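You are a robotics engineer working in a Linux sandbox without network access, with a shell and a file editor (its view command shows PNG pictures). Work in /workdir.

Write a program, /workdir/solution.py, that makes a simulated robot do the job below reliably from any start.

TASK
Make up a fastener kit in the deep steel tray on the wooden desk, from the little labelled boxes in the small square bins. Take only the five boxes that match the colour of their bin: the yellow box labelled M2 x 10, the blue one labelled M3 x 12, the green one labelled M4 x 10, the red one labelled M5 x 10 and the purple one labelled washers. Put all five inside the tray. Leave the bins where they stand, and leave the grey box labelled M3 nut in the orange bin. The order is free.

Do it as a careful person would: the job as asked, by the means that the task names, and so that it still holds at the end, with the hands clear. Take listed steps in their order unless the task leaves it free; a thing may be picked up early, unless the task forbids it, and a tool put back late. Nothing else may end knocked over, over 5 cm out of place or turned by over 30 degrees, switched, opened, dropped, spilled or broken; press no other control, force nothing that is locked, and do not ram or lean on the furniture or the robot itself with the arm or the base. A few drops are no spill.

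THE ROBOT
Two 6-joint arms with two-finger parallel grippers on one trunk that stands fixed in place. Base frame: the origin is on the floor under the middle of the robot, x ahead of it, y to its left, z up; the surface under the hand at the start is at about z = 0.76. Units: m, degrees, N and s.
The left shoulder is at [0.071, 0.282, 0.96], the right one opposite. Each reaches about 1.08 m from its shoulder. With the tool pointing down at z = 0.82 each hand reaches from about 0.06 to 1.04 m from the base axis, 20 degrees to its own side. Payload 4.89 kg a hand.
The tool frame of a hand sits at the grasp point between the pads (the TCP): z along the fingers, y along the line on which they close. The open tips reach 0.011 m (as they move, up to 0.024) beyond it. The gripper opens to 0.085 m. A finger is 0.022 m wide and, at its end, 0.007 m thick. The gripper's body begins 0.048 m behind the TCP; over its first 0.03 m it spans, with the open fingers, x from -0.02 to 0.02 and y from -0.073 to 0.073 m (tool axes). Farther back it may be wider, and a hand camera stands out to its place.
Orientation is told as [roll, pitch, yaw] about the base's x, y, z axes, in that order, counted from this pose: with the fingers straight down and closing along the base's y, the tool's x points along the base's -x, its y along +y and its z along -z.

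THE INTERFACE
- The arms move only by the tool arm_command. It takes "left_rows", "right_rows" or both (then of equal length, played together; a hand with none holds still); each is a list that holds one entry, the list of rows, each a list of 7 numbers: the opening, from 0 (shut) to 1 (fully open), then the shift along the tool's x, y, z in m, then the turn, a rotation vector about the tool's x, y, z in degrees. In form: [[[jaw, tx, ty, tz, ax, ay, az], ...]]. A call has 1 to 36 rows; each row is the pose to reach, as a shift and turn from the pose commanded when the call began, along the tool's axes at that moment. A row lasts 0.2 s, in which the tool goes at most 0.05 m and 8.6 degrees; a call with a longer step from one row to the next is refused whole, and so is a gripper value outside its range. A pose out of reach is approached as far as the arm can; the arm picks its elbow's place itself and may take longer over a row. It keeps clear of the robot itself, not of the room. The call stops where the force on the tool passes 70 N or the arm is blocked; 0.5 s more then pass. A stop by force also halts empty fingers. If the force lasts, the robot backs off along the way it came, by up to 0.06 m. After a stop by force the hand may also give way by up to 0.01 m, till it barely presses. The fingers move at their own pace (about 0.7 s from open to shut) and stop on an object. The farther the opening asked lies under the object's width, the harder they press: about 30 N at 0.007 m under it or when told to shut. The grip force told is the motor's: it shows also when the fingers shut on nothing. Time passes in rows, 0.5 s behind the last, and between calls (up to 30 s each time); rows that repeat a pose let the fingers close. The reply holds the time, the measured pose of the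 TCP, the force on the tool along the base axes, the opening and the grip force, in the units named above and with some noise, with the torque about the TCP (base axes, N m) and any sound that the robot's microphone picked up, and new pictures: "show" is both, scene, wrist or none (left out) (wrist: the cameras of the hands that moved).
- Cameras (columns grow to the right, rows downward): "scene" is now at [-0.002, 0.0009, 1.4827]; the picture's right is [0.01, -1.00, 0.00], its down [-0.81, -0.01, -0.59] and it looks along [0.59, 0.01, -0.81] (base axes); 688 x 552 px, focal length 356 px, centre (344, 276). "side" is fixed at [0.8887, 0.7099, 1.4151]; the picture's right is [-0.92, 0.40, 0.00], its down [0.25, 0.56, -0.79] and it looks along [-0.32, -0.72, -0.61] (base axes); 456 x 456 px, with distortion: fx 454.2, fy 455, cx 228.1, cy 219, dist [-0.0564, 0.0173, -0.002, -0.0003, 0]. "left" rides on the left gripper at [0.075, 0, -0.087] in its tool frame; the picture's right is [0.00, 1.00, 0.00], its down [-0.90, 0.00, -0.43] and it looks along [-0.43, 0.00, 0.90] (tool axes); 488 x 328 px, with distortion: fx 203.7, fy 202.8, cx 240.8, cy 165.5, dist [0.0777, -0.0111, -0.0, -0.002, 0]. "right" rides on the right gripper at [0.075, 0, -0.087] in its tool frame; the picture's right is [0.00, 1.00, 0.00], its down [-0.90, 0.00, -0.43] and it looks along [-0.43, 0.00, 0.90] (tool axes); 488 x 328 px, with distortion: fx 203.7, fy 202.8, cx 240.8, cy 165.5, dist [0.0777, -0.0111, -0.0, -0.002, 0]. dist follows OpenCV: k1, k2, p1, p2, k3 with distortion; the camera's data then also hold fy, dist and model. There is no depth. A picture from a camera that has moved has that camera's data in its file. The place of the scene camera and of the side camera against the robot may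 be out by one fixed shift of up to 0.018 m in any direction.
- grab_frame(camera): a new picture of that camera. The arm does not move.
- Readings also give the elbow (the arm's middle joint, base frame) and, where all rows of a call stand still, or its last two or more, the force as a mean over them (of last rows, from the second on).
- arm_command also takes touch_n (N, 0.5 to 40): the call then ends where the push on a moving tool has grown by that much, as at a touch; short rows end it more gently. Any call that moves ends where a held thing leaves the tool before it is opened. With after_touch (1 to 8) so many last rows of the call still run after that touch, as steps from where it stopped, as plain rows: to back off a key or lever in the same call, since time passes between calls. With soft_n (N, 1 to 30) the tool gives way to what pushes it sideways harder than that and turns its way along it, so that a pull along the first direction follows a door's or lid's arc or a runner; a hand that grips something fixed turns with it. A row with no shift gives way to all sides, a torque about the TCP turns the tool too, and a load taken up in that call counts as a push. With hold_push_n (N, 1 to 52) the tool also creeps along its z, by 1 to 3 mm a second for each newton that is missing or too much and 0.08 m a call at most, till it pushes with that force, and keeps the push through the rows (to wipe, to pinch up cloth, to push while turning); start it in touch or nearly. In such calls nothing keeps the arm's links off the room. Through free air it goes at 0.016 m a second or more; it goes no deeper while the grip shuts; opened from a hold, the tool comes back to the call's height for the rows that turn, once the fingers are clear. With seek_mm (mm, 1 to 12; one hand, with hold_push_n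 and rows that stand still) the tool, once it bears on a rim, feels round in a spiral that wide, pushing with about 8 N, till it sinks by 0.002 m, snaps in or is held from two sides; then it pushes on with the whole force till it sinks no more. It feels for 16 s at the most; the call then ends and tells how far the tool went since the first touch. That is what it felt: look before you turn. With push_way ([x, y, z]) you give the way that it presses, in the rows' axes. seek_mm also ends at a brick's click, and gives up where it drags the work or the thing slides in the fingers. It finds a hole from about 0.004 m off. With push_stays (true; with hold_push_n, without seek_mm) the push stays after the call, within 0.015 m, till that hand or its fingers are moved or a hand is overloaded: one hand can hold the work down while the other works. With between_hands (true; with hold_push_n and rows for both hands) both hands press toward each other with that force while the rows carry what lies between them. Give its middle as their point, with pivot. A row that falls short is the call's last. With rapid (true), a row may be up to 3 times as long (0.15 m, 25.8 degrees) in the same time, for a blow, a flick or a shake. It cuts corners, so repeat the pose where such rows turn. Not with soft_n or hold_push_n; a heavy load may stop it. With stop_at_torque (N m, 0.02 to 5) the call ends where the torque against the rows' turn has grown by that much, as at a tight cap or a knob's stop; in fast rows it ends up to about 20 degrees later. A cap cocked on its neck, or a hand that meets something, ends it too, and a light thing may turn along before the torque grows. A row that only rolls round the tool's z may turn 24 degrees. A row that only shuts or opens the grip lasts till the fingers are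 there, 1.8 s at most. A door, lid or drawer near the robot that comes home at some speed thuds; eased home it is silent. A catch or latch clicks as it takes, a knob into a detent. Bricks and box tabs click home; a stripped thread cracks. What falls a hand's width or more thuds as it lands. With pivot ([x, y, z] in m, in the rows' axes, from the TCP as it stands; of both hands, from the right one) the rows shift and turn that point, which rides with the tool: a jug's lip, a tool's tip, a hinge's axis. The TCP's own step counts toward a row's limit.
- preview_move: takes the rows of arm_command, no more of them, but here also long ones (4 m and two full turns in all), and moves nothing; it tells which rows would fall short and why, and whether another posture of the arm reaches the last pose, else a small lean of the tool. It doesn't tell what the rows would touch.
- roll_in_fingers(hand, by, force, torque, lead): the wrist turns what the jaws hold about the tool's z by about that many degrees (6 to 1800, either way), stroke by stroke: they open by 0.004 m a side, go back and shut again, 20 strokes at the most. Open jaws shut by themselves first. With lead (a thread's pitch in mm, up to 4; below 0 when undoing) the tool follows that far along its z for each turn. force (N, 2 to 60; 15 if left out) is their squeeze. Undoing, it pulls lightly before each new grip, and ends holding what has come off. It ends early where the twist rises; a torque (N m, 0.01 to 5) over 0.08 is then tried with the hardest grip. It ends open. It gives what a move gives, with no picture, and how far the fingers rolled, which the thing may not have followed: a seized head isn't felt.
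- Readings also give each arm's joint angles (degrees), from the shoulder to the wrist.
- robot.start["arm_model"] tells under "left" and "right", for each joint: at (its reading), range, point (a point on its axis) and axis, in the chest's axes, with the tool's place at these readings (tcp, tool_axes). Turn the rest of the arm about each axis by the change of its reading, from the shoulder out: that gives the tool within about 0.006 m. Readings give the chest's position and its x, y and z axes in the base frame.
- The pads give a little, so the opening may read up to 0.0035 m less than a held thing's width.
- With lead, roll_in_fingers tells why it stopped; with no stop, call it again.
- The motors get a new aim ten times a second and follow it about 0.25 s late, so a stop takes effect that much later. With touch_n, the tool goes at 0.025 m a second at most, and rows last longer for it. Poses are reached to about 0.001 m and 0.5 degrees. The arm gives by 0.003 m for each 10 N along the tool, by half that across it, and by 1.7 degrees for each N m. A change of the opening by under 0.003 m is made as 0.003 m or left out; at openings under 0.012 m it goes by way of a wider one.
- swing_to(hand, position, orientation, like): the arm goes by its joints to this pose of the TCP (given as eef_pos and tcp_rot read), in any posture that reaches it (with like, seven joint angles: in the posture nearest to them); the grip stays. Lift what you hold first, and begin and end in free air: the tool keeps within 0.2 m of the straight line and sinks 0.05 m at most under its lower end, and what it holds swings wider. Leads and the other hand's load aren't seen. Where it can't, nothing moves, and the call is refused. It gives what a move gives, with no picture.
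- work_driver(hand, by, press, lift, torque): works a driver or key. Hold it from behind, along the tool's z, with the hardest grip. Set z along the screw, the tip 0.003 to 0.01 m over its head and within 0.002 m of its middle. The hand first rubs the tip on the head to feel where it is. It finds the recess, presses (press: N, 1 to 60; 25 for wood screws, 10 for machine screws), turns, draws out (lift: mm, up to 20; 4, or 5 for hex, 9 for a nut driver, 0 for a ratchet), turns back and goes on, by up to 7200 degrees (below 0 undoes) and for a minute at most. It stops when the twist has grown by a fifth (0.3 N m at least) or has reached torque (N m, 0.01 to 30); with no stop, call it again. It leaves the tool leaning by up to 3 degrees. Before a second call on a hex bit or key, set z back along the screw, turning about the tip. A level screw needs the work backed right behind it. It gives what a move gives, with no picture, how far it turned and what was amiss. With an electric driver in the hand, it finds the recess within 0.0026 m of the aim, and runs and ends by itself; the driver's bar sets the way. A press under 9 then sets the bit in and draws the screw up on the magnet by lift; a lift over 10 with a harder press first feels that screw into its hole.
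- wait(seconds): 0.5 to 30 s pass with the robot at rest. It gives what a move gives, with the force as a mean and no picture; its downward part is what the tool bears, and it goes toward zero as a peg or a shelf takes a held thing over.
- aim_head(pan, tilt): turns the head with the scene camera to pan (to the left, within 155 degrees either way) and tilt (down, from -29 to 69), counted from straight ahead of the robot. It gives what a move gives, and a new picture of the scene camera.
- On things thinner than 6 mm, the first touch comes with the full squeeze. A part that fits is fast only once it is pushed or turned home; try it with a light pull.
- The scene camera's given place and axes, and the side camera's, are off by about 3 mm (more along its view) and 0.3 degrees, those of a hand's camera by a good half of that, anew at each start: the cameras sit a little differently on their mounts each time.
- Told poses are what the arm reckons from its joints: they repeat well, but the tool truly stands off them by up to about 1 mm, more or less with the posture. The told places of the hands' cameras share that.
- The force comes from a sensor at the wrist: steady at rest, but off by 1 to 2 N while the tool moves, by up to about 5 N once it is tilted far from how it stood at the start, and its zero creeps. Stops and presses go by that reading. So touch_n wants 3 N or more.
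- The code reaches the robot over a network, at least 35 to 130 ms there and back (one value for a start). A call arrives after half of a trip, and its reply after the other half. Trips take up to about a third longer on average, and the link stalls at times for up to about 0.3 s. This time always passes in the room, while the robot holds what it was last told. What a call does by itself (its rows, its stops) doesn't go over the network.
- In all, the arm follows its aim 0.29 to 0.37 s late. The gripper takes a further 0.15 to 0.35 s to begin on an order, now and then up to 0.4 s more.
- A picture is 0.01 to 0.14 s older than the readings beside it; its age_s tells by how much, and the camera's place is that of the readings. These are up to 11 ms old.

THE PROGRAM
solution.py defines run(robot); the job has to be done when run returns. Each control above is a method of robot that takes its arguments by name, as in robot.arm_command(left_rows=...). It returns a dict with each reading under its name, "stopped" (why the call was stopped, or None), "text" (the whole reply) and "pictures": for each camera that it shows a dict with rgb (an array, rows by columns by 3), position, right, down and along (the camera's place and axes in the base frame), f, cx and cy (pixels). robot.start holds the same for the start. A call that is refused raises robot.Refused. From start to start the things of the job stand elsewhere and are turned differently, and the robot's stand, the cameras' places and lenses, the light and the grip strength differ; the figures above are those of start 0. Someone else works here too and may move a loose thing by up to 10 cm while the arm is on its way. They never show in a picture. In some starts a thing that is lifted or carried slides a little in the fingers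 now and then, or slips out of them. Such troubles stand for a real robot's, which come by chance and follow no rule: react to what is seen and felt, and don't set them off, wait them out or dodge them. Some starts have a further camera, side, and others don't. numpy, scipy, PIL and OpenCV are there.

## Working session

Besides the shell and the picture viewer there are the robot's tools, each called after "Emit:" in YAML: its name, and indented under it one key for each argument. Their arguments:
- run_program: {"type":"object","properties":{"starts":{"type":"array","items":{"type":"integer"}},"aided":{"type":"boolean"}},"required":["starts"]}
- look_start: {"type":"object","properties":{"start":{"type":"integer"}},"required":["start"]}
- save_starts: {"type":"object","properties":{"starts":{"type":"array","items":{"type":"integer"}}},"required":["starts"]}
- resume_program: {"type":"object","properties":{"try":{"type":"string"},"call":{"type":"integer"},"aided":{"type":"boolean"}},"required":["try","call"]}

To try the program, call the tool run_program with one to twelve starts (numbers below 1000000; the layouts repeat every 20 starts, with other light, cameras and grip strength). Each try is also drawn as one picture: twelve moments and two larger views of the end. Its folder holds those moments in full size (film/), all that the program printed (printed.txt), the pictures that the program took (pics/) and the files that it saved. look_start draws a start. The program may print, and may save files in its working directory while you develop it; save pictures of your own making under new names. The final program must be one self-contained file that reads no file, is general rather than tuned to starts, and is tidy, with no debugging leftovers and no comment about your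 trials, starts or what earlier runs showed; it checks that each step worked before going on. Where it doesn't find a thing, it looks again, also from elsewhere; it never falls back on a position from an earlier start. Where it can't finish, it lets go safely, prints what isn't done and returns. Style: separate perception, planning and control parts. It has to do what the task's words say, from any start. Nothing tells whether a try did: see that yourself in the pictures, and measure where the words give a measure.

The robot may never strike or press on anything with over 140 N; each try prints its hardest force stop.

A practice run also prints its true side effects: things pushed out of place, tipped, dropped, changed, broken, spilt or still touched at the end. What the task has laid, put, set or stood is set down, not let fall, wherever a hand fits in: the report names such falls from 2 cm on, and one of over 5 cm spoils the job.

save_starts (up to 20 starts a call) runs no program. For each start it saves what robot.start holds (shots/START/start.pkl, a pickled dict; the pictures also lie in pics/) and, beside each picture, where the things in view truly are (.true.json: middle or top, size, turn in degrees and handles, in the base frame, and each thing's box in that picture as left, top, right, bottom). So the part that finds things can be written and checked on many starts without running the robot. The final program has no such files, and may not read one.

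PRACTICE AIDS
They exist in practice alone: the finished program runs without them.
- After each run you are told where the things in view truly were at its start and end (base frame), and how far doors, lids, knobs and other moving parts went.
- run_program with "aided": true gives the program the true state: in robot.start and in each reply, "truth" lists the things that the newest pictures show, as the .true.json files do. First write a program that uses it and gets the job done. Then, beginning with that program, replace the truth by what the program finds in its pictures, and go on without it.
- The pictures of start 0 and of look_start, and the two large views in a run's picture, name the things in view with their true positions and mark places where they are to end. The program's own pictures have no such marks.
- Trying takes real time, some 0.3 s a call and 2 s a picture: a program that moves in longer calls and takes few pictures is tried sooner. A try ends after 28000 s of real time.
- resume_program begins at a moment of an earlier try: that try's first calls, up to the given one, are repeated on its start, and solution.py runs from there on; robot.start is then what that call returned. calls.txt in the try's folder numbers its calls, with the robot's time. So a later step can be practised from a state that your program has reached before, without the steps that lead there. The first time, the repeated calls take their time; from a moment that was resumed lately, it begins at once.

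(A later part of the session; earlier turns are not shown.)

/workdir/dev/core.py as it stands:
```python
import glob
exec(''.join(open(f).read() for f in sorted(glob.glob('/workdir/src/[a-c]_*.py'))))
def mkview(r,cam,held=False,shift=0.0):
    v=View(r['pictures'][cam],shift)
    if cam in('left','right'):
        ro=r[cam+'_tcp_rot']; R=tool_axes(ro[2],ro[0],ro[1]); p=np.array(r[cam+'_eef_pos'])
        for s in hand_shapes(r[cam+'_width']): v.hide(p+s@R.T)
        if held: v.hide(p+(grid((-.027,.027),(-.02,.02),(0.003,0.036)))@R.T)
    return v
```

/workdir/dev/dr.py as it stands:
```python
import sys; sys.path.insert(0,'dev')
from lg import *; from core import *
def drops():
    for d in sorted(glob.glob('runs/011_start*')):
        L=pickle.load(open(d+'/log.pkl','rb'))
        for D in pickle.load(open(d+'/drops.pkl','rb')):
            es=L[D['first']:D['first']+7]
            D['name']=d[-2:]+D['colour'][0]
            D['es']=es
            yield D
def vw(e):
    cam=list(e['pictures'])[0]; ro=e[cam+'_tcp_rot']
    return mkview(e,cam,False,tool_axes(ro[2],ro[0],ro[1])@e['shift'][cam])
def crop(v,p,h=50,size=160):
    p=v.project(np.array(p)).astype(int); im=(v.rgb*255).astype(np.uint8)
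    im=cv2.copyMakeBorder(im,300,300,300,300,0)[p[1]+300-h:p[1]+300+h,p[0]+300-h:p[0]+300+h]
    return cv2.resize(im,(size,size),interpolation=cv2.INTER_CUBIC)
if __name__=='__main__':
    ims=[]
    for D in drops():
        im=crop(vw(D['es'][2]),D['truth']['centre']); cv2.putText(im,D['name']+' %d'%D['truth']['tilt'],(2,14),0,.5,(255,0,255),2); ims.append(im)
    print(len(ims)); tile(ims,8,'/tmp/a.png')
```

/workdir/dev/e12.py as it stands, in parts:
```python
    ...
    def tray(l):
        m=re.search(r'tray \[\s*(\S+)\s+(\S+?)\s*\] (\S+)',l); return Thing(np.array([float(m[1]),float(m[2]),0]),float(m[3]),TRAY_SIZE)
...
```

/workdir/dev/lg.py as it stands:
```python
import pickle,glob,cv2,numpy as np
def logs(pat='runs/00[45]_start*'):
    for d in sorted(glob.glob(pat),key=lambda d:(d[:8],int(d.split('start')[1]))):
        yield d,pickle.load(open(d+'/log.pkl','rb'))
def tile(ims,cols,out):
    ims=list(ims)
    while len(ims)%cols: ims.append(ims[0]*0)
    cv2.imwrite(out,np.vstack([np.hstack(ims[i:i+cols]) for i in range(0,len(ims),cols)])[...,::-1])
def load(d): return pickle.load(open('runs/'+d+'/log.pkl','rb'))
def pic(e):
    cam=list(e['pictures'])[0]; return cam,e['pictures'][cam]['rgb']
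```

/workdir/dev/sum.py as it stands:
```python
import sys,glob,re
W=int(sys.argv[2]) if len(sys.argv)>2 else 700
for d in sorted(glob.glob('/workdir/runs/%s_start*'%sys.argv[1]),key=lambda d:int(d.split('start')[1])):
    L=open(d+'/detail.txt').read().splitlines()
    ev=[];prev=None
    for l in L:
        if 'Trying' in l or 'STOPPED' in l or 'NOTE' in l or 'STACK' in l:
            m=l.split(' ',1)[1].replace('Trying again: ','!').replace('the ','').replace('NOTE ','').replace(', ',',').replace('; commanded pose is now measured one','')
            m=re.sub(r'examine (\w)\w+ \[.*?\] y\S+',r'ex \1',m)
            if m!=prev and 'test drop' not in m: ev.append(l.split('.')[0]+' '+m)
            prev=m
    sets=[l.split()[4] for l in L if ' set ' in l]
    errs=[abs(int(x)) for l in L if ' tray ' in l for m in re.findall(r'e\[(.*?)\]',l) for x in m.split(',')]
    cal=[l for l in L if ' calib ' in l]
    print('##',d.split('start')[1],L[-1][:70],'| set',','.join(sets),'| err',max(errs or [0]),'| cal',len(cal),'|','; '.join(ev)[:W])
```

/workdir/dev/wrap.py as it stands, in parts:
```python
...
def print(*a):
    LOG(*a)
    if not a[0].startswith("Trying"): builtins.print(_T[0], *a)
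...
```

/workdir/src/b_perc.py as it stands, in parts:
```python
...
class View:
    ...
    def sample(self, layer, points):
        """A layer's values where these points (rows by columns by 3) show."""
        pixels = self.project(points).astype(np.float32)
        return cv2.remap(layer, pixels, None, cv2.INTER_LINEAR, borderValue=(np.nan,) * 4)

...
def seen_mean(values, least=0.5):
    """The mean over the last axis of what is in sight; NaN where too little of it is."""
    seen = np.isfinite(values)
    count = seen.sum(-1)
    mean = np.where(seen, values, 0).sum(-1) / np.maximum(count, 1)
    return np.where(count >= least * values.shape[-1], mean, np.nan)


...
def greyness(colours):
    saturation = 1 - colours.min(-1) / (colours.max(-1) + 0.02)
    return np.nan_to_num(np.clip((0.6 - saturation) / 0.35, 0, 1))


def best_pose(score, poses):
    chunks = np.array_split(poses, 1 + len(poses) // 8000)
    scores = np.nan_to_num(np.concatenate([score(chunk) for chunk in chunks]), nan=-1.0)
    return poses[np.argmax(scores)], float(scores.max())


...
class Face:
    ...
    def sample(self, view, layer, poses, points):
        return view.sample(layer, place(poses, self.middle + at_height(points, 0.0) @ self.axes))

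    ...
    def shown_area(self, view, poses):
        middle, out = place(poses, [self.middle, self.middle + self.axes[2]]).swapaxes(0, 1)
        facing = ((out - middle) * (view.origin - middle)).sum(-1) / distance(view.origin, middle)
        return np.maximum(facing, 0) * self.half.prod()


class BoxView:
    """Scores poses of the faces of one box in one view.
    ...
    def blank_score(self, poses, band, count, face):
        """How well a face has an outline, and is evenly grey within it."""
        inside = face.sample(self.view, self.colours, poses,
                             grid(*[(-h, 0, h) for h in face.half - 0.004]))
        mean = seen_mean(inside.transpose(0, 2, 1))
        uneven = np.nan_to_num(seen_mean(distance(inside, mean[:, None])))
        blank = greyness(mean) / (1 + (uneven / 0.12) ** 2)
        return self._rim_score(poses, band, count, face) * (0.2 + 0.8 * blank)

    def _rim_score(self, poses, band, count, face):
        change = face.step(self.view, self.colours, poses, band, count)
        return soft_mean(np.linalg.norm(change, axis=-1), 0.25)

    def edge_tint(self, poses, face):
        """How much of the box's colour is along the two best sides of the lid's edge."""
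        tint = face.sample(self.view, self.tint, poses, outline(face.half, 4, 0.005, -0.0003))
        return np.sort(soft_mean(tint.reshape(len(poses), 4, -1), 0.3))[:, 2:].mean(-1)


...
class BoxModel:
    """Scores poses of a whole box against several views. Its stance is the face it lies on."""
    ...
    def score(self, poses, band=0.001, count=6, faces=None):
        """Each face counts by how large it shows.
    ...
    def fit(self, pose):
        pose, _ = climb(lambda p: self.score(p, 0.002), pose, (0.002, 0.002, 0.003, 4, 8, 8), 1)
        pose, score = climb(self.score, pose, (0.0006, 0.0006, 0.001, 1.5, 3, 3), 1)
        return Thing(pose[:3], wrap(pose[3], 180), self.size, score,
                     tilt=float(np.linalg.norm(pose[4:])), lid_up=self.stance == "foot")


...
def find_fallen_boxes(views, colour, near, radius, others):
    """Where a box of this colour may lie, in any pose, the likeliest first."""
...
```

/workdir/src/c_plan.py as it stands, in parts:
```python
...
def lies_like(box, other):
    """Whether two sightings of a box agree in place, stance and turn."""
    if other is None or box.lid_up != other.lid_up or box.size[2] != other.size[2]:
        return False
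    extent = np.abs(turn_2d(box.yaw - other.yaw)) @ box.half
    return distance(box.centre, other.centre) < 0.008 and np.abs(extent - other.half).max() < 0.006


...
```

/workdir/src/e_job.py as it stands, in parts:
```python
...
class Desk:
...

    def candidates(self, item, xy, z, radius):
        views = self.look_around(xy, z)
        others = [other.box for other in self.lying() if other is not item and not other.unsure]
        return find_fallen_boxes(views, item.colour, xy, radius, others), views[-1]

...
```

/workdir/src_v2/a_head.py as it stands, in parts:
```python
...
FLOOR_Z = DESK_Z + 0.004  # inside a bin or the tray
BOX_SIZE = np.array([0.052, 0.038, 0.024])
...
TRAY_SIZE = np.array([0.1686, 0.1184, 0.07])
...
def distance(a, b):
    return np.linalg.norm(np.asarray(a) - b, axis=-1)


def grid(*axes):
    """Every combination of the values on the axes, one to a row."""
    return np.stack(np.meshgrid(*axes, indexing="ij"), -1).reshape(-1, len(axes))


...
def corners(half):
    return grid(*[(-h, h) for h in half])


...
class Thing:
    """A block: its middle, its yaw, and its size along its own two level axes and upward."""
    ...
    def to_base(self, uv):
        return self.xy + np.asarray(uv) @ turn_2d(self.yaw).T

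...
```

View /workdir/runs/013_start67/film.png

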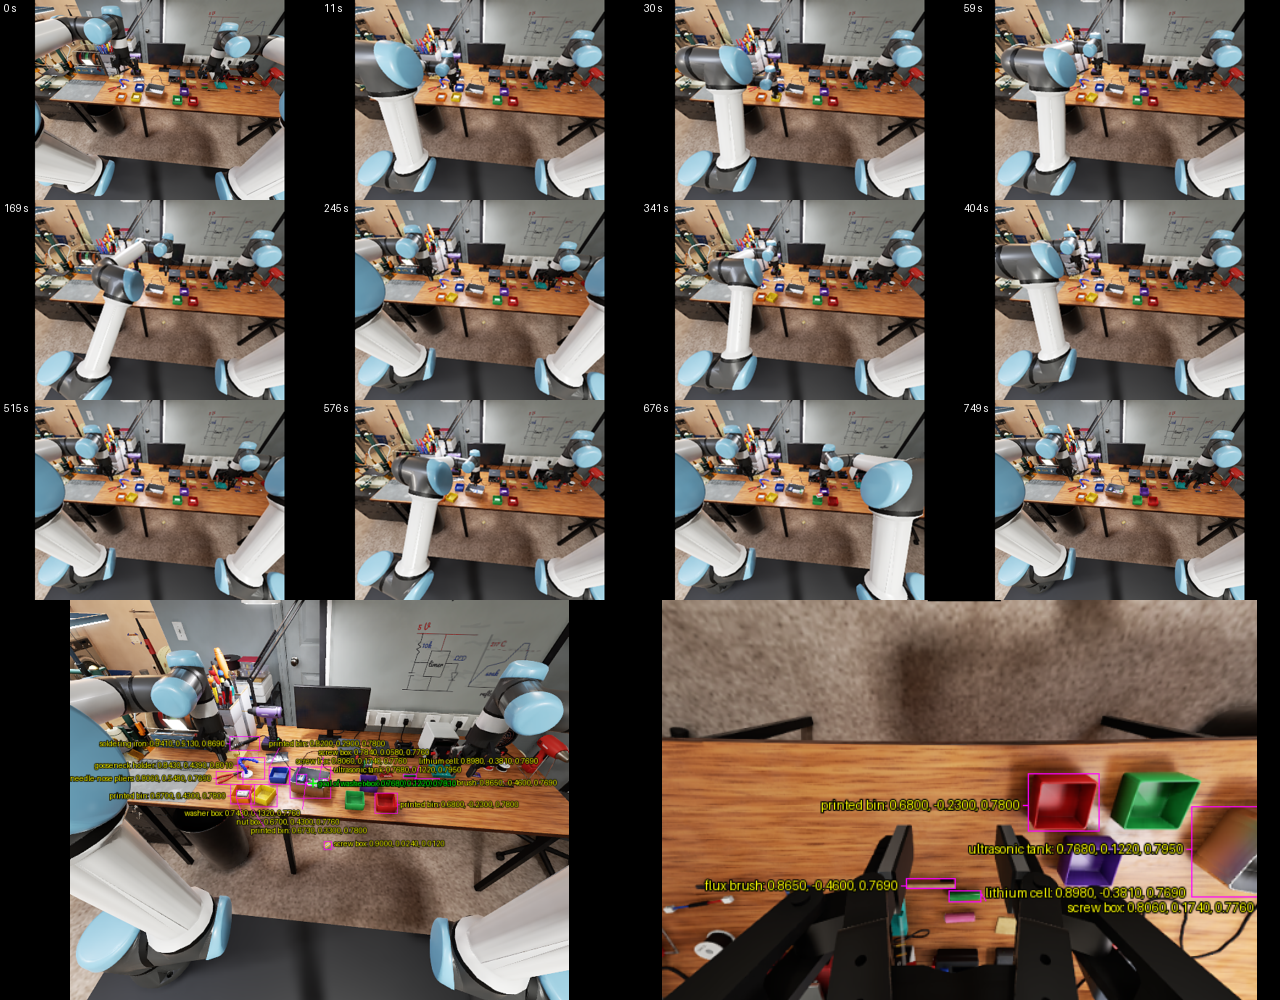

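Emit:
run_program:
  starts: [72,74,75,76,77,78,79]
  aided: true

```text
start 72: the program ran to its end; ended at 1114 s after 341 calls; force stops 0; side effects: none; picture: runs/016_start72/film.png
truly, at the start (base frame, m): screw box middle [0.68, 0.19, 0.776], turned -90.0 degrees; ultrasonic tank middle [0.741, 0.024, 0.795], turned 132.0 degrees; screw box middle [0.82, 0.19, 0.776], turned -90.0 degrees; screw box middle [0.68, -0.19, 0.776], turned -90.0 degrees; screw box middle [0.68, -0.33, 0.776], turned -90.0 degrees; washer box middle [0.8, -0.26, 0.776], turned -90.0 degrees; nut box middle [0.67, 0.33, 0.776], turned -90.0 degrees; printed bin middle [0.68, 0.19, 0.78], turned -90.0 degrees; printed bin middle [0.67, 0.33, 0.78], turned -90.0 degrees; printed bin middle [0.68, -0.33, 0.78], turned -90.0 degrees; printed bin middle [0.82, 0.19, 0.78], turned -90.0 degrees; printed bin middle [0.68, -0.19, 0.78], turned -90.0 degrees; gooseneck holder middle [0.843, 0.339, 0.801], turned -90.0 degrees; soldering iron middle [0.941, 0.413, 0.869], turned -6.0 degrees; printed bin middle [0.8, -0.26, 0.78], turned -90.0 degrees
truly, at the end (base frame, m): screw box middle [0.801, -0.001, 0.776], turned -137.0 degrees; ultrasonic tank middle [0.741, 0.023, 0.795], turned 133.0 degrees; screw box middle [0.739, 0.022, 0.776], turned 43.0 degrees; screw box middle [0.76, -0.04, 0.776], turned 43.0 degrees; screw box middle [0.718, 0.085, 0.776], turned -138.0 degrees; washer box middle [0.679, 0.048, 0.776], turned 43.0 degrees; nut box middle [0.67, 0.33, 0.776], turned -90.0 degrees; printed bin middle [0.67, 0.33, 0.78], turned -90.0 degrees; printed bin middle [0.68, -0.33, 0.78], turned -90.0 degrees; printed bin middle [0.68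, -0.19, 0.78], turned -90.0 degrees; printed bin middle [0.68, 0.19, 0.78], turned -90.0 degrees; needle-nose pliers middle [0.806, 0.448, 0.765], turned -140.0 degrees; gooseneck holder middle [0.843, 0.339, 0.801], turned -90.0 degrees; printed bin middle [0.8, -0.26, 0.78], turned -90.0 degrees; soldering iron middle [0.941, 0.413, 0.869], turned -6.0 degrees; printed bin middle [0.819, 0.206, 0.78], turned -98.0 degrees
truly, parts that move: soldering station heat dial turns from 0 (shut) to 180 (open) degrees: 0 at the start, 0 to 0 on the way, 0 at the end; soldering station power switch turns from -12 (shut) to 12 (open) degrees: -12 at the start, -12 to -12 on the way, -12 at the end; cordless drill trigger slides from 0 (shut) to 8 (open) mm: -0 at the start, -0 to -0 on the way, -0 at the end; test cradle clamp turns from 0 (shut) to 105 (open) degrees: 105 at the start, 105 to 105 on the way, 105 at the end
1113.6 Not done: the red box was not seen in the tray.

start 74: the program ran to its end; ended at 416 s after 224 calls; force stops 0; side effects: none; picture: runs/016_start74/film.png
truly, at the start (base frame, m): screw box middle [0.68, 0.24, 0.776], turned -90.0 degrees; ultrasonic tank middle [0.773, 0.008, 0.795], turned 25.0 degrees; screw box middle [0.82, 0.24, 0.776], turned -90.0 degrees; screw box middle [0.68, -0.14, 0.776], turned -90.0 degrees; screw box middle [0.68, -0.28, 0.776], turned -90.0 degrees; washer box middle [0.8, -0.21, 0.776], turned -90.0 degrees; nut box middle [0.67, 0.38, 0.776], turned -90.0 degrees; printed bin middle [0.68, 0.24, 0.78], turned -90.0 degrees; printed bin middle [0.68, -0.28, 0.78], turned -90.0 degrees; printed bin middle [0.67, 0.38, 0.78], turned -90.0 degrees; printed bin middle [0.68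, -0.14, 0.78], turned -90.0 degrees; printed bin middle [0.8, -0.21, 0.78], turned -90.0 degrees; printed bin middle [0.82, 0.24, 0.78], turned -90.0 degrees
truly, at the end (base frame, m): screw box middle [0.7, 0.004, 0.783], turned -65.0 degrees; ultrasonic tank middle [0.773, 0.008, 0.795], turned 25.0 degrees; screw box middle [0.815, 0.056, 0.776], turned -66.0 degrees; screw box middle [0.838, 0.006, 0.776], turned -66.0 degrees; screw box middle [0.773, 0.006, 0.783], turned -66.0 degrees; washer box middle [0.729, -0.043, 0.776], turned -66.0 degrees; nut box middle [0.67, 0.38, 0.776], turned -90.0 degrees; printed bin middle [0.67, 0.38, 0.78], turned -90.0 degrees; printed bin middle [0.68, -0.28, 0.78], turned -90.0 degrees; printed bin middle [0.68, 0.24, 0.78], turned -90.0 degrees; gooseneck holder middle [0.843, 0.389, 0.801], turned -90.0 degrees; needle-nose pliers middle [0.806, 0.498, 0.765], turned -140.0 degrees; printed bin middle [0.68, -0.14, 0.78], turned -90.0 degrees; soldering iron middle [0.941, 0.463, 0.869], turned -6.0 degrees; printed bin middle [0.82, 0.24, 0.78], turned -90.0 degrees; printed bin middle [0.8, -0.21, 0.78], turned -90.0 degrees
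truly, parts that move: soldering station heat dial turns from 0 (shut) to 180 (open) degrees: 0 at the start, 0 to 0 on the way, 0 at the end; soldering station power switch turns from -12 (shut) to 12 (open) degrees: -12 at the start, -12 to -12 on the way, -12 at the end
416.2 All five boxes are in the tray.

start 75: the program ran to its end; ended at 354 s after 229 calls; force stops 0; side effects: none; picture: runs/016_start75/film.png
truly, at the start (base frame, m): screw box middle [0.63, 0.24, 0.776], turned -90.0 degrees; ultrasonic tank middle [0.646, 0.013, 0.795], turned -147.0 degrees; screw box middle [0.77, 0.24, 0.776], turned -90.0 degrees; screw box middle [0.63, -0.14, 0.776], turned -90.0 degrees; screw box middle [0.63, -0.28, 0.776], turned -90.0 degrees; washer box middle [0.75, -0.21, 0.776], turned -90.0 degrees; nut box middle [0.62, 0.38, 0.776], turned -90.0 degrees; printed bin middle [0.63, 0.24, 0.78], turned -90.0 degrees; printed bin middle [0.77, 0.24, 0.78], turned -90.0 degrees; printed bin middle [0.62, 0.38, 0.78], turned -90.0 degrees; printed bin middle [0.63, -0.28, 0.78], turned -90.0 degrees; iron cord middle [0.904, 0.127, 0.795]; gooseneck holder middle [0.793, 0.389, 0.801], turned -90.0 degrees; printed bin middle [0.75, -0.21, 0.78], turned -90.0 degrees; printed bin middle [0.63, -0.14, 0.78], turned -90.0 degrees; soldering iron middle [0.891, 0.463, 0.869], turned -6.0 degrees
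truly, at the end (base frame, m): screw box middle [0.682, 0.068, 0.776], turned -57.0 degrees; ultrasonic tank middle [0.646, 0.013, 0.795], turned -147.0 degrees; screw box middle [0.711, 0.02, 0.776], turned -57.0 degrees; screw box middle [0.61, -0.043, 0.776], turned -58.0 degrees; screw box middle [0.58, 0.005, 0.776], turned -58.0 degrees; washer box middle [0.64, 0.024, 0.776], turned -57.0 degrees; nut box middle [0.62, 0.38, 0.776], turned -90.0 degrees; printed bin middle [0.62, 0.38, 0.78], turned -90.0 degrees; printed bin middle [0.631, -0.28, 0.78], turned -90.0 degrees; printed bin middle [0.63, 0.239, 0.78], turned -90.0 degrees; gooseneck holder middle [0.793, 0.389, 0.801], turned -90.0 degrees; needle-nose pliers middle [0.756, 0.498, 0.765], turned -140.0 degrees; soldering iron middle [0.891, 0.463, 0.869], turned -6.0 degrees; printed bin middle [0.77, 0.24, 0.78], turned -90.0 degrees; printed bin middle [0.75, -0.21, 0.78], turned -90.0 degrees; flux brush middle [0.815, -0.51, 0.769], turned -90.0 degrees
truly, parts that move: soldering station heat dial turns from 0 (shut) to 180 (open) degrees: 0 at the start, 0 to 0 on the way, 0 at the end; soldering station power switch turns from -12 (shut) to 12 (open) degrees: -12 at the start, -12 to -12 on the way, -12 at the end
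354.3 All five boxes are in the tray.

start 76: the program ran to its end; ended at 505 s after 245 calls; force stops 0; side effects: none; picture: runs/016_start76/film.png
truly, at the start (base frame, m): screw box middle [0.63, 0.24, 0.776], turned -90.0 degrees; ultrasonic tank middle [0.714, 0.031, 0.795], turned 79.0 degrees; screw box middle [0.77, 0.24, 0.776], turned -90.0 degrees; screw box middle [0.63, -0.14, 0.776], turned -90.0 degrees; screw box middle [0.63, -0.28, 0.776], turned -90.0 degrees; washer box middle [0.75, -0.21, 0.776], turned -90.0 degrees; nut box middle [0.62, 0.38, 0.776], turned -90.0 degrees; printed bin middle [0.63, 0.24, 0.78], turned -90.0 degrees; printed bin middle [0.63, -0.14, 0.78], turned -90.0 degrees; printed bin middle [0.63, -0.28, 0.78], turned -90.0 degrees; printed bin middle [0.62, 0.38, 0.78], turned -90.0 degrees; printed bin middle [0.77, 0.24, 0.78], turned -90.0 degrees; printed bin middle [0.75, -0.21, 0.78], turned -90.0 degrees
truly, at the end (base frame, m): screw box middle [0.752, 0.083, 0.776], turned 170.0 degrees; ultrasonic tank middle [0.714, 0.031, 0.795], turned 79.0 degrees; screw box middle [0.685, 0.096, 0.79], turned 169.0 degrees; screw box middle [0.729, -0.032, 0.776], turned -11.0 degrees; screw box middle [0.673, -0.022, 0.776], turned -12.0 degrees; washer box middle [0.714, 0.031, 0.776], turned -12.0 degrees; nut box middle [0.62, 0.38, 0.776], turned -90.0 degrees; printed bin middle [0.62, 0.38, 0.78], turned -90.0 degrees; printed bin middle [0.63, -0.28, 0.78], turned -90.0 degrees; printed bin middle [0.63, 0.24, 0.78], turned -90.0 degrees; gooseneck holder middle [0.793, 0.389, 0.801], turned -90.0 degrees; needle-nose pliers middle [0.756, 0.498, 0.765], turned -140.0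 degrees; soldering iron middle [0.891, 0.463, 0.869], turned -6.0 degrees; printed bin middle [0.77, 0.24, 0.78], turned -90.0 degrees; printed bin middle [0.75, -0.21, 0.78], turned -90.0 degrees; flux brush middle [0.815, -0.51, 0.769], turned -90.0 degrees
truly, parts that move: soldering station heat dial turns from 0 (shut) to 180 (open) degrees: 0 at the start, 0 to 0 on the way, 0 at the end; soldering station power switch turns from -12 (shut) to 12 (open) degrees: -12 at the start, -12 to -12 on the way, -12 at the end
504.9 All five boxes are in the tray.

start 77: the program ran to its end; ended at 631 s after 298 calls; force stops 0; side effects: none; picture: runs/016_start77/film.png
truly, at the start (base frame, m): screw box middle [0.68, 0.19, 0.776], turned -90.0 degrees; ultrasonic tank middle [0.76, -0.002, 0.795], turned 161.0 degrees; screw box middle [0.82, 0.19, 0.776], turned -90.0 degrees; screw box middle [0.68, -0.19, 0.776], turned -90.0 degrees; screw box middle [0.68, -0.33, 0.776], turned -90.0 degrees; washer box middle [0.8, -0.26, 0.776], turned -90.0 degrees; nut box middle [0.67, 0.33, 0.776], turned -90.0 degrees; printed bin middle [0.68, 0.19, 0.78], turned -90.0 degrees; printed bin middle [0.67, 0.33, 0.78], turned -90.0 degrees; printed bin middle [0.82, 0.19, 0.78], turned -90.0 degrees; gooseneck holder middle [0.843, 0.339, 0.801], turned -90.0 degrees; soldering iron middle [0.941, 0.413, 0.869], turned -6.0 degrees; printed bin middle [0.68, -0.19, 0.78], turned -90.0 degrees; printed bin middle [0.68, -0.33, 0.78], turned -90.0 degrees; screwdriver middle [1.017, 0.456, 1.055], turned -90.0 degrees; needle-nose pliers middle [0.806, 0.448, 0.765], turned -140.0 degrees
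truly, at the end (base frame, m): screw box middle [0.825, 0.004, 0.776], turned -108.0 degrees; ultrasonic tank middle [0.76, -0.002, 0.795], turned 161.0 degrees; screw box middle [0.719, 0.041, 0.783], turned 71.0 degrees; screw box middle [0.807, -0.049, 0.776], turned -109.0 degrees; screw box middle [0.761, -0.001, 0.783], turned -109.0 degrees; washer box middle [0.694, -0.01, 0.776], turned -110.0 degrees; nut box middle [0.67, 0.33, 0.776], turned -90.0 degrees; printed bin middle [0.67, 0.33, 0.78], turned -90.0 degrees; printed bin middle [0.68, -0.33, 0.78], turned -90.0 degrees; printed bin middle [0.68, 0.19, 0.78], turned -90.0 degrees; needle-nose pliers middle [0.806, 0.448, 0.765], turned -140.0 degrees; printed bin middle [0.688, -0.189, 0.78], turned -87.0 degrees; gooseneck holder middle [0.843, 0.339, 0.801], turned -90.0 degrees; printed bin middle [0.8, -0.26, 0.78], turned -90.0 degrees; soldering iron middle [0.941, 0.413, 0.869], turned -4.0 degrees; usb stick middle [0.884, 0.399, 0.764], turned 110.0 degrees
truly, parts that move: soldering station heat dial turns from 0 (shut) to 180 (open) degrees: 0 at the start, 0 to 0 on the way, 0 at the end; soldering station power switch turns from -12 (shut) to 12 (open) degrees: -12 at the start, -12 to -12 on the way, -12 at the end; cordless drill trigger slides from 0 (shut) to 8 (open) mm: -0 at the start, -0 to -0 on the way, -0 at the end
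630.9 All five boxes are in the tray.

start 78: the program ran to its end; ended at 393 s after 232 calls; force stops 0; side effects: none; picture: runs/016_start78/film.png
truly, at the start (base frame, m): screw box middle [0.68, 0.29, 0.776], turned -90.0 degrees; ultrasonic tank middle [0.764, 0.112, 0.795], turned -95.0 degrees; screw box middle [0.82, 0.29, 0.776], turned -90.0 degrees; screw box middle [0.68, -0.09, 0.776], turned -90.0 degrees; screw box middle [0.68, -0.23, 0.776], turned -90.0 degrees; washer box middle [0.8, -0.16, 0.776], turned -90.0 degrees; nut box middle [0.67, 0.43, 0.776], turned -90.0 degrees; printed bin middle [0.68, 0.29, 0.78], turned -90.0 degrees; printed bin middle [0.67, 0.43, 0.78], turned -90.0 degrees; printed bin middle [0.68, -0.09, 0.78], turned -90.0 degrees; printed bin middle [0.68, -0.23, 0.78], turned -90.0 degrees; printed bin middle [0.82, 0.29, 0.78], turned -90.0 degrees; gooseneck holder middle [0.843, 0.439, 0.801], turned -90.0 degrees; printed bin middle [0.8, -0.16, 0.78], turned -90.0 degrees
truly, at the end (base frame, m): screw box middle [0.739, 0.172, 0.776], turned 176.0 degrees; ultrasonic tank middle [0.764, 0.11, 0.795], turned -94.0 degrees; screw box middle [0.796, 0.167, 0.776], turned 176.0 degrees; screw box middle [0.787, 0.049, 0.776], turned -4.0 degrees; screw box middle [0.764, 0.109, 0.783], turned -4.0 degrees; washer box middle [0.73, 0.053, 0.776], turned -4.0 degrees; nut box middle [0.67, 0.43, 0.776], turned -90.0 degrees; printed bin middle [0.67, 0.431, 0.78], turned -89.0 degrees; printed bin middle [0.666, 0.333, 0.78], turned -68.0 degrees; printed bin middle [0.68, -0.23, 0.78], turned -90.0 degrees; gooseneck holder middle [0.843, 0.439, 0.801], turned -90.0 degrees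; printed bin middle [0.828, 0.293, 0.78], turned -86.0 degrees; needle-nose pliers middle [0.806, 0.548, 0.765], turned -140.0 degrees; flux brush middle [0.865, -0.46, 0.769], turned -90.0 degrees; soldering iron middle [0.941, 0.513, 0.869], turned -6.0 degrees; lithium cell middle [0.898, -0.381, 0.769], turned -85.0 degrees
truly, parts that move: soldering station heat dial turns from 0 (shut) to 180 (open) degrees: 0 at the start, 0 to 0 on the way, 0 at the end; soldering station power switch turns from -12 (shut) to 12 (open) degrees: -12 at the start, -12 to -12 on the way, -12 at the end
392.7 All five boxes are in the tray.

start 79: the program ran to its end; ended at 489 s after 270 calls; force stops 0; side effects: none; picture: runs/016_start79/film.png
truly, at the start (base frame, m): screw box middle [0.73, 0.24, 0.776], turned -90.0 degrees; ultrasonic tank middle [0.749, 0.071, 0.795], turned 159.0 degrees; screw box middle [0.87, 0.24, 0.776], turned -90.0 degrees; screw box middle [0.73, -0.14, 0.776], turned -90.0 degrees; screw box middle [0.73, -0.28, 0.776], turned -90.0 degrees; washer box middle [0.85, -0.21, 0.776], turned -90.0 degrees; nut box middle [0.72, 0.38, 0.776], turned -90.0 degrees; printed bin middle [0.73, 0.24, 0.78], turned -90.0 degrees; printed bin middle [0.73, -0.28, 0.78], turned -90.0 degrees; printed bin middle [0.72, 0.38, 0.78], turned -90.0 degrees; printed bin middle [0.73, -0.14, 0.78], turned -90.0 degrees; printed bin middle [0.87, 0.24, 0.78], turned -90.0 degrees; printed bin middle [0.85, -0.21, 0.78], turned -90.0 degrees
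truly, at the end (base frame, m): screw box middle [0.813, 0.075, 0.776], turned -111.0 degrees; ultrasonic tank middle [0.749, 0.071, 0.795], turned 159.0 degrees; screw box middle [0.702, 0.118, 0.776], turned -112.0 degrees; screw box middle [0.788, 0.011, 0.79], turned -108.0 degrees; screw box middle [0.683, 0.067, 0.776], turned 68.0 degrees; washer box middle [0.75, 0.072, 0.776], turned -111.0 degrees; nut box middle [0.72, 0.38, 0.776], turned -90.0 degrees; printed bin middle [0.72, 0.38, 0.78], turned -90.0 degrees; printed bin middle [0.727, -0.282, 0.78], turned -89.0 degrees; printed bin middle [0.73, 0.24, 0.78], turned -90.0 degrees; gooseneck holder middle [0.893, 0.389, 0.801], turned -90.0 degrees; needle-nose pliers middle [0.856, 0.498, 0.765], turned -140.0 degrees; printed bin middle [0.73, -0.14, 0.78], turned -90.0 degrees; printed bin middle [0.85, -0.21, 0.78], turned -90.0 degrees; printed bin middle [0.87, 0.24, 0.78], turned -90.0 degrees; soldering iron middle [0.991, 0.463, 0.869], turned -6.0 degrees
truly, parts that move: soldering station heat dial turns from 0 (shut) to 180 (open) degrees: 0 at the start, 0 to 0 on the way, 0 at the end; soldering station power switch turns from -12 (shut) to 12 (open) degrees: -12 at the start, -12 to -12 on the way, -12 at the end
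488.8 All five boxes are in the tray.
```

```bash
cd /workdir; python dev/sum.py 016 1300
```

```text
## 72 1113.6 Not done: the red box was not seen in the tray. | set 0.1,0.6,0.0,0.5,1.7 | err 2 | cal 3 | 92 DROP blue 0.49; 96 examine blue None; 155 ex b h24 f-4 t0 s0.58 e[0,-1,0]T180; 248 DROP red 0.86; 253 examine red None; 307 ex r h24 f0 t0 s0.71 e[0,0,0]T180; 320 ex r h24 f0 t0 s0.70 e[0,0,0]T180; 356 ex r h24 f0 t0 s0.64 e[0,-1,0]T180; 383 examine red None; 676 !red box was not found.; 715 examine red None; 935 ex r h24 f22 t1 s0.37 e[-48,240,22]T180; 971 !red box was not found.; 1060 ex b h24 f-4 t0 s0.57 e[0,-1,0]T180; 1101 ex b h24 f0 t0 s0.62 e[0,0,0]T180
## 74 416.2 All five boxes are in the tray. | set 0.4,-0.5,0.7,0.5,-0.5 | err 2 | cal 2 | 39 DROP yellow 0.51; 43 ex y h38 f-4 t0 s0.75 e[0,0,0]T87; 169 DROP red 0.0; 175 ex r h38 f0 t0 s0.83 e[-1,0,0]T87; 231 ex y h38 f-4 t0 s0.78 e[0,0,0]T87; 263 ex y h38 f0 t0 s0.71 e[0,0,0]T87; 289 ex y h38 f0 t0 s0.53 e[1,-1,0]T87; 329 ex r h38 f0 t0 s0.83 e[0,-1,0]T87; 329 nudge ([15.0,0.0],[0.0,0.0]); 350 ex r h38 f0 t0 s0.83 e[1,-1,0]T87; 360 ex r h38 f0 t0 s0.84 e[1,-1,0]T87; 401 ex r h38 f0 t0 s0.72 e[0,0,0]T87
## 75 354.3 All five boxes are in the tray. | set 0.7,0.2,0.4,3.2,0.5 | err 2 | cal 2 | 35 DROP yellow 0.0; 41 ex y h24U f0 t0 s0.81 e[0,1,0]; 51 nudge ([3.0,0.0],[0.0,0.0]); 225 STOPPED stopped in row 3 (right hand): held thing left tool; 225 !a box slipped out of fingers.; 229 ex r h24U f0 t0 s0.86 e[0,1,0]; 238 nudge ([3.0,0.0],[0.0,0.0]); 312 DROP purple 0.0; 319 ex p h24U f0 t0 s0.86 e[1,1,0]
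## 76 504.9 All five boxes are in the tray. | set 0.8,0.0,0.6,-0.3,0.3 | err 8 | cal 2 | 59 !fingertips did not meet yellow box.; 94 DROP blue 1.06; 99 ex b h52 f-1 t16 s0.64 e[5,1,-1]T87; 114 ex b h52 f-1 t15 s0.63 e[5,1,-1]T87; 114 nudge ([-22.0,-6.0],[0.0,0.0]); 140 ex b h52 f0 t0 s0.66 e[1,0,0]T87; 153 ex b h52 f0 t0 s0.66 e[2,0,0]T87; 191 ex b h52 f0 t0 s0.65 e[1,0,0]T87; 217 ex b h52 f0 t0 s0.66 e[2,0,0]T87; 243 ex b h52 f0 t0 s0.69 e[1,-1,0]T87; 331 DROP red 0.73; 336 ex r h24U f66 t0 s0.74 e[0,0,0]; 369 !red box was not seen where it was.; 374 ex r h24U f66 t0 s0.74 e[0,1,0]; 406 ex r h24U f66 t0 s0.74 e[0,0,0]
## 77 630.9 All five boxes are in the tray. | set 2.4,0.6,0.0,0.2,0.0 | err 16 | cal 2 | 76 DROP blue 0.12; 81 examine blue None; 140 ex b h52 f0 t0 s0.82 e[1,-2,0]T87; 183 STOPPED stopped in row 3 (right hand): held thing left tool; 183 !a box slipped out of fingers.; 188 ex g h24U f0 t0 s0.83 e[0,1,0]; 198 nudge ([-12.0,8.0],[0.0,0.0]); 268 DROP red 0.71; 273 ex r h38 f-4 t0 s0.68 e[1,1,0]T87; 313 !fingertips did not meet purple box.; 340 ex b h52 f-2 t14 s0.77 e[2,5,-2]T87; 340 nudge ([0.0,-24.0],[0.0,0.0]); 364 ex b h52 f0 t0 s0.78 e[0,-1,0]T87; 378 ex b h52 f0 t0 s0.76 e[1,0,0]T87; 400 STOPPED stopped in row 1 (left hand): held thing left tool; 400 !a box slipped out of fingers.; 406 ex b h38 f0 t0 s0.86 e[0,-2,0]T87; 420 ex b h38 f0 t0 s0.79 e[1,-2,0]T87; 466 ex b h38 f0 t0 s0.76 e[0,1,0]T87; 503 ex b h38 f0 t0 s0.40 e[-16,9,0]T87; 544 ex r h38 f-4 t0 s0.73 e[1,0,0]T87; 544 nudge ([-10.0,-6.0],[0.0,0.0]); 567 ex r h38 f-4 t0 s0.78 e[1,1,0]T87; 617 ex r h38 f0 t0 s0.80 e[0,1,0]T87
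## 78 392.7 All five boxes are in the tray. | set 0.2,-0.2,0.2,0.9,0.7 | err 1 | cal 2 | 35 DROP yellow 0.4; 40 ex y h24U f-4 t0 s0.57 e[1,0,0]; 52 nudge ([4.0,8.0],[0.0,0.0]); 109 nudge ([-15.0,2.0],[0.0,0.0]); 242 DROP red 0.0; 248 ex r h38 f0 t0 s0.81 e[0,-1,0]T87; 308 ex r h38 f0 t0 s0.81 e[0,0,0]T87; 308 nudge ([19.0,0.0],[0.0,0.0]); 329 ex r h38 f0 t0 s0.82 e[0,0,0]T87; 382 ex r h38 f0 t0 s0.78 e[2,-1,0]T87
## 79 488.8 All five boxes are in the tray. | set 18.3,4.1,-0.1,0.3,0.4 | err 6 | cal 2 | 126 DROP green 0.7; 135 ex g h52 f0 t0 s0.55 e[0,-2,0]T87; 147 ex g h52 f0 t0 s0.56 e[0,-1,0]T87; 147 nudge ([7.0,12.0],[0.0,0.0]); 169 ex g h52 f0 t0 s0.59 e[-1,-1,0]T87; 182 ex g h52 f0 t0 s0.54 e[-1,0,0]T87; 182 nudge ([1.0,8.0],[0.0,0.0]); 226 ex g h52 f0 t0 s0.57 e[-1,0,0]T87; 238 ex g h52 f0 t0 s0.57 e[-1,-1,0]T87; 272 ex g h52 f0 t0 s0.58 e[0,-1,0]T87; 305 ex g h52 f0 t0 s0.74 e[2,0,0]T87; 336 ex g h52 f0 t0 s0.73 e[2,1,0]T87; 366 ex g h52 f0 t0 s0.69 e[2,-1,0]T87; 391 STOPPED stopped in row 3 (right hand): held thing left tool; 391 !a box slipped out of fingers.; 395 ex r h24U f0 t0 s0.88 e[1,0,0]; 408 nudge ([0.0,8.0],[0.0,0.0])
```

```bash
cd /workdir; cat > dev/e11.py <<'E'
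import sys,time; sys.path.insert(0,'dev')
from dr import *
np.set_printoptions(precision=2,suppress=True,linewidth=150)
L=load('016_start72'); k=min(range(len(L)),key=lambda i:abs(L[i]['time_s']-383)); idx=[i for i in range(k-3,k+3) if L[i]['where'][-3]=='candidates' and abs(L[i]['time_s']-382)<3.2]; print(idx,[L[i]['time_s'] for i in idx])
vs=[vw(L[i]) for i in idx[:3]]
t=[o for o in L[idx[0]]['truth'] if o['name']=='screw box' and o['tilt']>100 and o['centre'][0]<.76][0]; print(t)
m=BoxModel([BoxView(v,'red') for v in vs],'lid')
p=np.r_[t['centre'],t['yaw'],0,0][None]
print(m.score(p),m.fit(p[0]))
for seen in m.box_views:
    for f in m.faces:
        sh=f.shown_area(seen.view,p)[0]
        if sh>0:
            inside=f.sample(seen.view,seen.colours,p,grid(*[(-h,0,h) for h in f.half-.004]))
            print('%.0f rim %.2f blank %.2f'%(sh*1e6,seen._rim_score(p,.001,6,f)[0],seen.blank_score(p,.001,6,f)[0]),inside[0].mean(-1))
    print('edge',seen.edge_tint(p,m.lid_edge))
tile([crop(v,t['centre'],50,400) for v in vs],3,'/tmp/a.png')
E
python dev/e11.py
```

```text
[61, 62, 63] [380.5, 382.1, 383.7]
{'name': 'screw box', 'centre': [0.719, 0.085, 0.776], 'size': [0.052, 0.038, 0.024], 'yaw': -138.0, 'tilt': 180, 'foot_top_z': [0.764, 0.788]}
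[0.22] Thing(centre=array([0.72, 0.08, 0.77]), yaw=np.float64(41.25), size=array([0.05, 0.04, 0.02]), score=0.27129845906121214, tilt=1.5, lid_up=False)
348 rim 0.47 blank 0.12 [0.57 0.37 0.05 0.99 0.94 0.85 1.   0.97 0.87]
35 rim 0.39 blank 0.11 [0.9  0.61 0.41 0.71 0.25 0.21 0.35 0.17 0.16]
111 rim 0.45 blank 0.12 [0.19 0.13 0.12 0.69 0.39 0.28 0.76 0.6  0.55]
edge [0.74]
402 rim 0.61 blank 0.16 [0.56 0.36 0.15 0.96 0.9  0.8  0.96 0.91 0.83]
42 rim 0.34 blank 0.09 [0.86 0.61 0.4  0.71 0.15 0.19 0.49 0.07 0.13]
edge [0.43]
385 rim 0.54 blank 0.14 [0.5  0.34 0.14 0.91 0.85 0.77 0.93 0.88 0.78]
40 rim 0.36 blank 0.10 [0.83 0.62 0.5  0.7  0.19 0.23 0.38 0.15 0.16]
51 rim 0.30 blank 0.09 [0.26 0.22 0.24 0.79 0.54 0.5  0.82 0.63 0.65]
edge [0.54]
```

View /tmp/a.png

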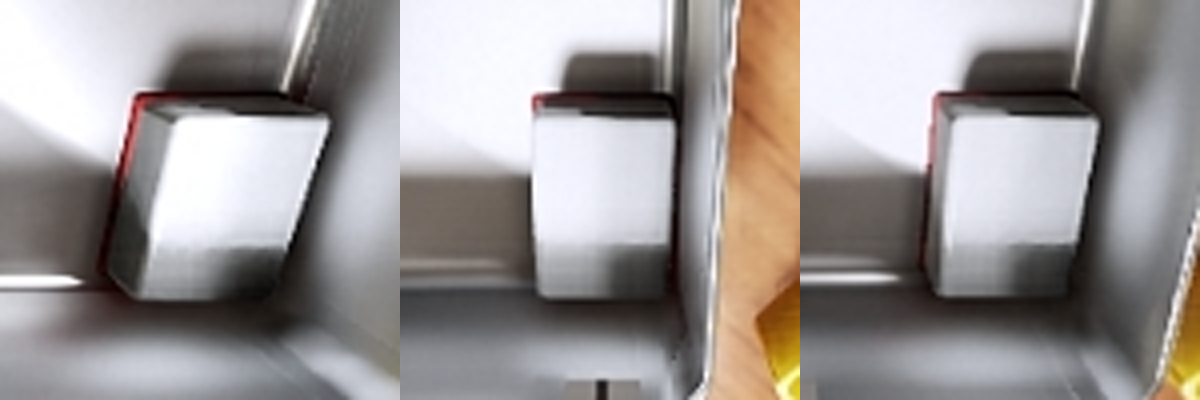

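```bash
cd /workdir; cp src/b_perc.py /tmp/b_old.py; cat > dev/e13.py <<'E'
# true fit against best false fit, close views
import sys,time; sys.path.insert(0,'dev')
from dr import *
import core
from multiprocessing import Pool
cv2.setNumThreads(1)
BOXN=('screw box','washer box')
S=[]
for D in drops():
    t=D['truth']
    if t['tilt']>20:
        oth=[o for o in D['es'][0]['truth'] if o['name'] in BOXN and distance(o['centre'],t['centre'])>.005]
        S.append((D['name'],D['colour'],[D['es'][i] for i in (3,5,4)],t,oth))
import re
for d in sorted(glob.glob('runs/01[236]_start*')):
    L=None; seen=set()
    for l in open(d+'/detail.txt'):
        m=re.match(r'(\S+) NOTE examine (\w+) (.*)',l)
        if not m: continue
        s=re.search(r' s(0\.\d+)',l)
        if s and float(s[1])>.6: continue
        L=L or pickle.load(open(d+'/log.pkl','rb'))
        k=max(i for i in range(len(L)) if L[i]['time_s']<=float(m[1])+.01)
        es=L[k-2:k+1]; cam=list(es[-1]['pictures'])[0]
        if 'truth' not in es[-1]: continue
        c=[o for o in es[-1]['truth'] if o['name'] in BOXN and o['tilt']>20 and distance(o['centre'][:2],es[-1][cam+'_eef_pos'][:2])<.11]
        if len(c)!=1: continue
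        key=tuple(np.round(c[0]['centre'],2))
        if key in seen: continue
        seen.add(key)
        S.append((d[6:8]+'/'+d[-2:]+m[2][0],m[2],es,c[0],[o for o in es[-1]['truth'] if o['name'] in BOXN and o is not c[0]]))
def job(s):
    n,col,es,t,oth=s; rng=np.random.default_rng(1)
    oth=[Thing(np.array(o['centre']),0,BOX_SIZE) for o in oth]; vs=[vw(e) for e in es]
    B=find_fallen_boxes(vs,col,np.array(t['centre'][:2])+rng.uniform(-.01,.01,2),.03,oth)
    h=np.diff(t['foot_top_z'])[0]
    ok=[distance(b.centre,t['centre'])<.008 and (abs(b.size[2]-h)<.005 or t['tilt']%90>8 and t['tilt']%90<82) and not(b.lid_up and t['tilt']>60) for b in B]
    g=max([0]+[b.score for b,o in zip(B,ok) if o]); f=max([0]+[b.score for b,o in zip(B,ok) if not o])
    return n,t['tilt'],g,f
if __name__=='__main__':
  with Pool(2) as p: R=p.map(job,S,1)
  print(' '.join('%s T%d %.2f/%.2f%s;'%(*r,'!!' if r[3]>=r[2] else '') for r in R))
  print(len(R),'wrong',sum(r[3]>=r[2] for r in R),'sure',sum(r[2]>.55 for r in R),'false sure',sum(r[3]>.55 and r[3]>=r[2] for r in R))
E
time python dev/e13.py
```

```text
40g T180 0.73/0.52; 40p T87 0.45/0.39; 41y T180 0.68/0.39; 41r T180 0.80/0.64; 41g T180 0.75/0.46; 41p T87 0.85/0.52; 42y T47 0.38/0.37; 43g T180 0.81/0.59; 45y T87 0.81/0.54; 45p T180 0.74/0.64; 45g T180 0.61/0.35; 45r T87 0.74/0.48; 47y T180 0.37/0.28; 47r T87 0.87/0.60; 47g T87 0.69/0.35; 48p T87 0.69/0.47; 48g T87 0.77/0.00; 48y T87 0.71/0.36; 49g T87 0.82/0.52; 50g T180 0.83/0.60; 50y T180 0.82/0.62; 52g T180 0.70/0.43; 52p T87 0.84/0.57; 52y T87 0.71/0.35; 12/60r T180 0.51/0.32; 12/61y T87 0.56/0.36; 12/61y T87 0.50/0.44; 12/64b T87 0.74/0.48; 13/68b T180 0.45/0.26; 13/70g T87 0.57/0.44; 13/72r T180 0.63/0.38; 13/72r T180 0.00/0.31!!; 16/72b T180 0.62/0.23; 16/74y T87 0.53/0.37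; 16/77b T87 0.51/0.60!!; 16/77b T87 0.31/0.45!!; 16/79g T87 0.55/0.43; 16/79g T87 0.59/0.47; 16/79g T87 0.58/0.47; 16/79g T87 0.58/0.47;
40 wrong 3 sure 30 false sure 1
real	4m33.389s
user	8m57.756s
sys	0m1.186s
```

```bash
cd /workdir; cmp src/b_perc.py /tmp/b_old.py && echo unchanged; python - <<'E'
p='src/b_perc.py'; s=open(p).read()
old=s[s.index('        """How well a face has an outline, and is evenly'):s.index("        return self._rim_score(poses, band, count, face) * (0.2")]
print(old)
new='''        """How well a face has an outline and is evenly grey, but for a shadow on a part of it."""
        inside = face.sample(self.view, self.colours, poses,
                             grid(*[(-h, 0, h) for h in face.half - 0.004]))
        mean = seen_mean(inside.transpose(0, 2, 1))
        uneven = np.nan_to_num(seen_mean(distance(inside, mean[:, None])))
        median = np.sort(inside, axis=1)[:, 4:5]
        mostly = np.sort(distance(inside, median), axis=1)[:, 4]
        blank = greyness(mean) / (1 + (np.fmin(uneven, 0.06 + mostly) / 0.12) ** 2)
'''
open(p,'w').write(s.replace(old,new))
E
time python dev/e13.py
```

```text
unchanged
        """How well a face has an outline, and is evenly grey within it."""
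        inside = face.sample(self.view, self.colours, poses,
                             grid(*[(-h, 0, h) for h in face.half - 0.004]))
        mean = seen_mean(inside.transpose(0, 2, 1))
        uneven = np.nan_to_num(seen_mean(distance(inside, mean[:, None])))
        blank = greyness(mean) / (1 + (uneven / 0.12) ** 2)

40g T180 0.73/0.52; 40p T87 0.45/0.46!!; 41y T180 0.68/0.39; 41r T180 0.81/0.64; 41g T180 0.75/0.46; 41p T87 0.85/0.57; 42y T47 0.43/0.41; 43g T180 0.82/0.57; 45y T87 0.81/0.54; 45p T180 0.74/0.54; 45g T180 0.61/0.35; 45r T87 0.74/0.48; 47y T180 0.37/0.28; 47r T87 0.88/0.62; 47g T87 0.70/0.45; 48p T87 0.69/0.47; 48g T87 0.77/0.38; 48y T87 0.72/0.47; 49g T87 0.82/0.54; 50g T180 0.84/0.60; 50y T180 0.82/0.62; 52g T180 0.70/0.43; 52p T87 0.84/0.57; 52y T87 0.71/0.41; 12/60r T180 0.51/0.33; 12/61y T87 0.58/0.37; 12/61y T87 0.67/0.48; 12/64b T87 0.74/0.56; 13/68b T180 0.47/0.29; 13/70g T87 0.59/0.44; 13/72r T180 0.63/0.38; 13/72r T180 0.31/0.31!!; 16/72b T180 0.62/0.30; 16/74y T87 0.53/0.36; 16/77b T87 0.51/0.61!!; 16/77b T87 0.47/0.47!!; 16/79g T87 0.55/0.43; 16/79g T87 0.59/0.50; 16/79g T87 0.58/0.47; 16/79g T87 0.59/0.48;
40 wrong 4 sure 31 false sure 1
real	5m10.663s
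user	9m10.096s
sys	0m1.505s
```

```bash
cd /workdir; cp /tmp/b_old.py src/b_perc.py; cat > dev/e14.py <<'E'
# local fits at free places of the tray's floor: scores of phantoms
import sys,re; sys.path.insert(0,'dev')
from dr import *
from multiprocessing import Pool
cv2.setNumThreads(1)
BOXN=('screw box','washer box'); S=[]
for d in sorted(glob.glob('runs/01[236]_start*')):
    L=pickle.load(open(d+'/log.pkl','rb')); n=0
    for l in open(d+'/detail.txt'):
        m=re.match(r'(\S+) NOTE examine (\w+) (.*)',l)
        if not m or n>=2: continue
        k=max(i for i in range(len(L)) if L[i]['time_s']<=float(m[1])+.01)
        es=L[k-2:k+1]; cam=list(es[-1]['pictures'])[0]
        T=[o for o in es[-1].get('truth',[]) if o['name']=='ultrasonic tank']
        if T and distance(T[0]['centre'][:2],es[-1][cam+'_eef_pos'][:2])<.04:
            n+=1; S.append((d[-2:],m[2],es,T[0]))
def job(s):
    n,col,es,T=s; tray=Thing(np.array(T['centre']),T['yaw'],TRAY_SIZE)
    bx=[o['centre'][:2] for o in es[-1]['truth'] if o['name'] in BOXN]
    bv=[BoxView(vw(e),col) for e in es]; out=[]
    for uv in corners((.06,.028)):
        xy=tray.to_base(uv)
        if min([1]+[distance(xy,b) for b in bx])<.05: continue
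        for st in ('lid','side','end'):
            m=BoxModel(bv,st); c=np.r_[xy,FLOOR_Z+m.size[2]/2]
            p=best_pose(m.score,np.array([np.r_[c,tray.yaw+a,0,0] for a in (90,270)]))[0]
            b=m.fit(p)
            if lies_like(b,Thing(c,tray.yaw+90,m.size,lid_up=False)): out.append(b.score)
    return out
if __name__=='__main__':
  with Pool(2) as p: R=np.concatenate(p.map(job,S,1))
  print(len(S),len(R),np.percentile(R,[50,75,90,95,99,100]).round(2))
E
time python dev/e14.py
```

```text
26 42 [0.16 0.18 0.21 0.24 0.25 0.25]
real	1m4.915s
user	1m58.739s
sys	0m0.882s
```

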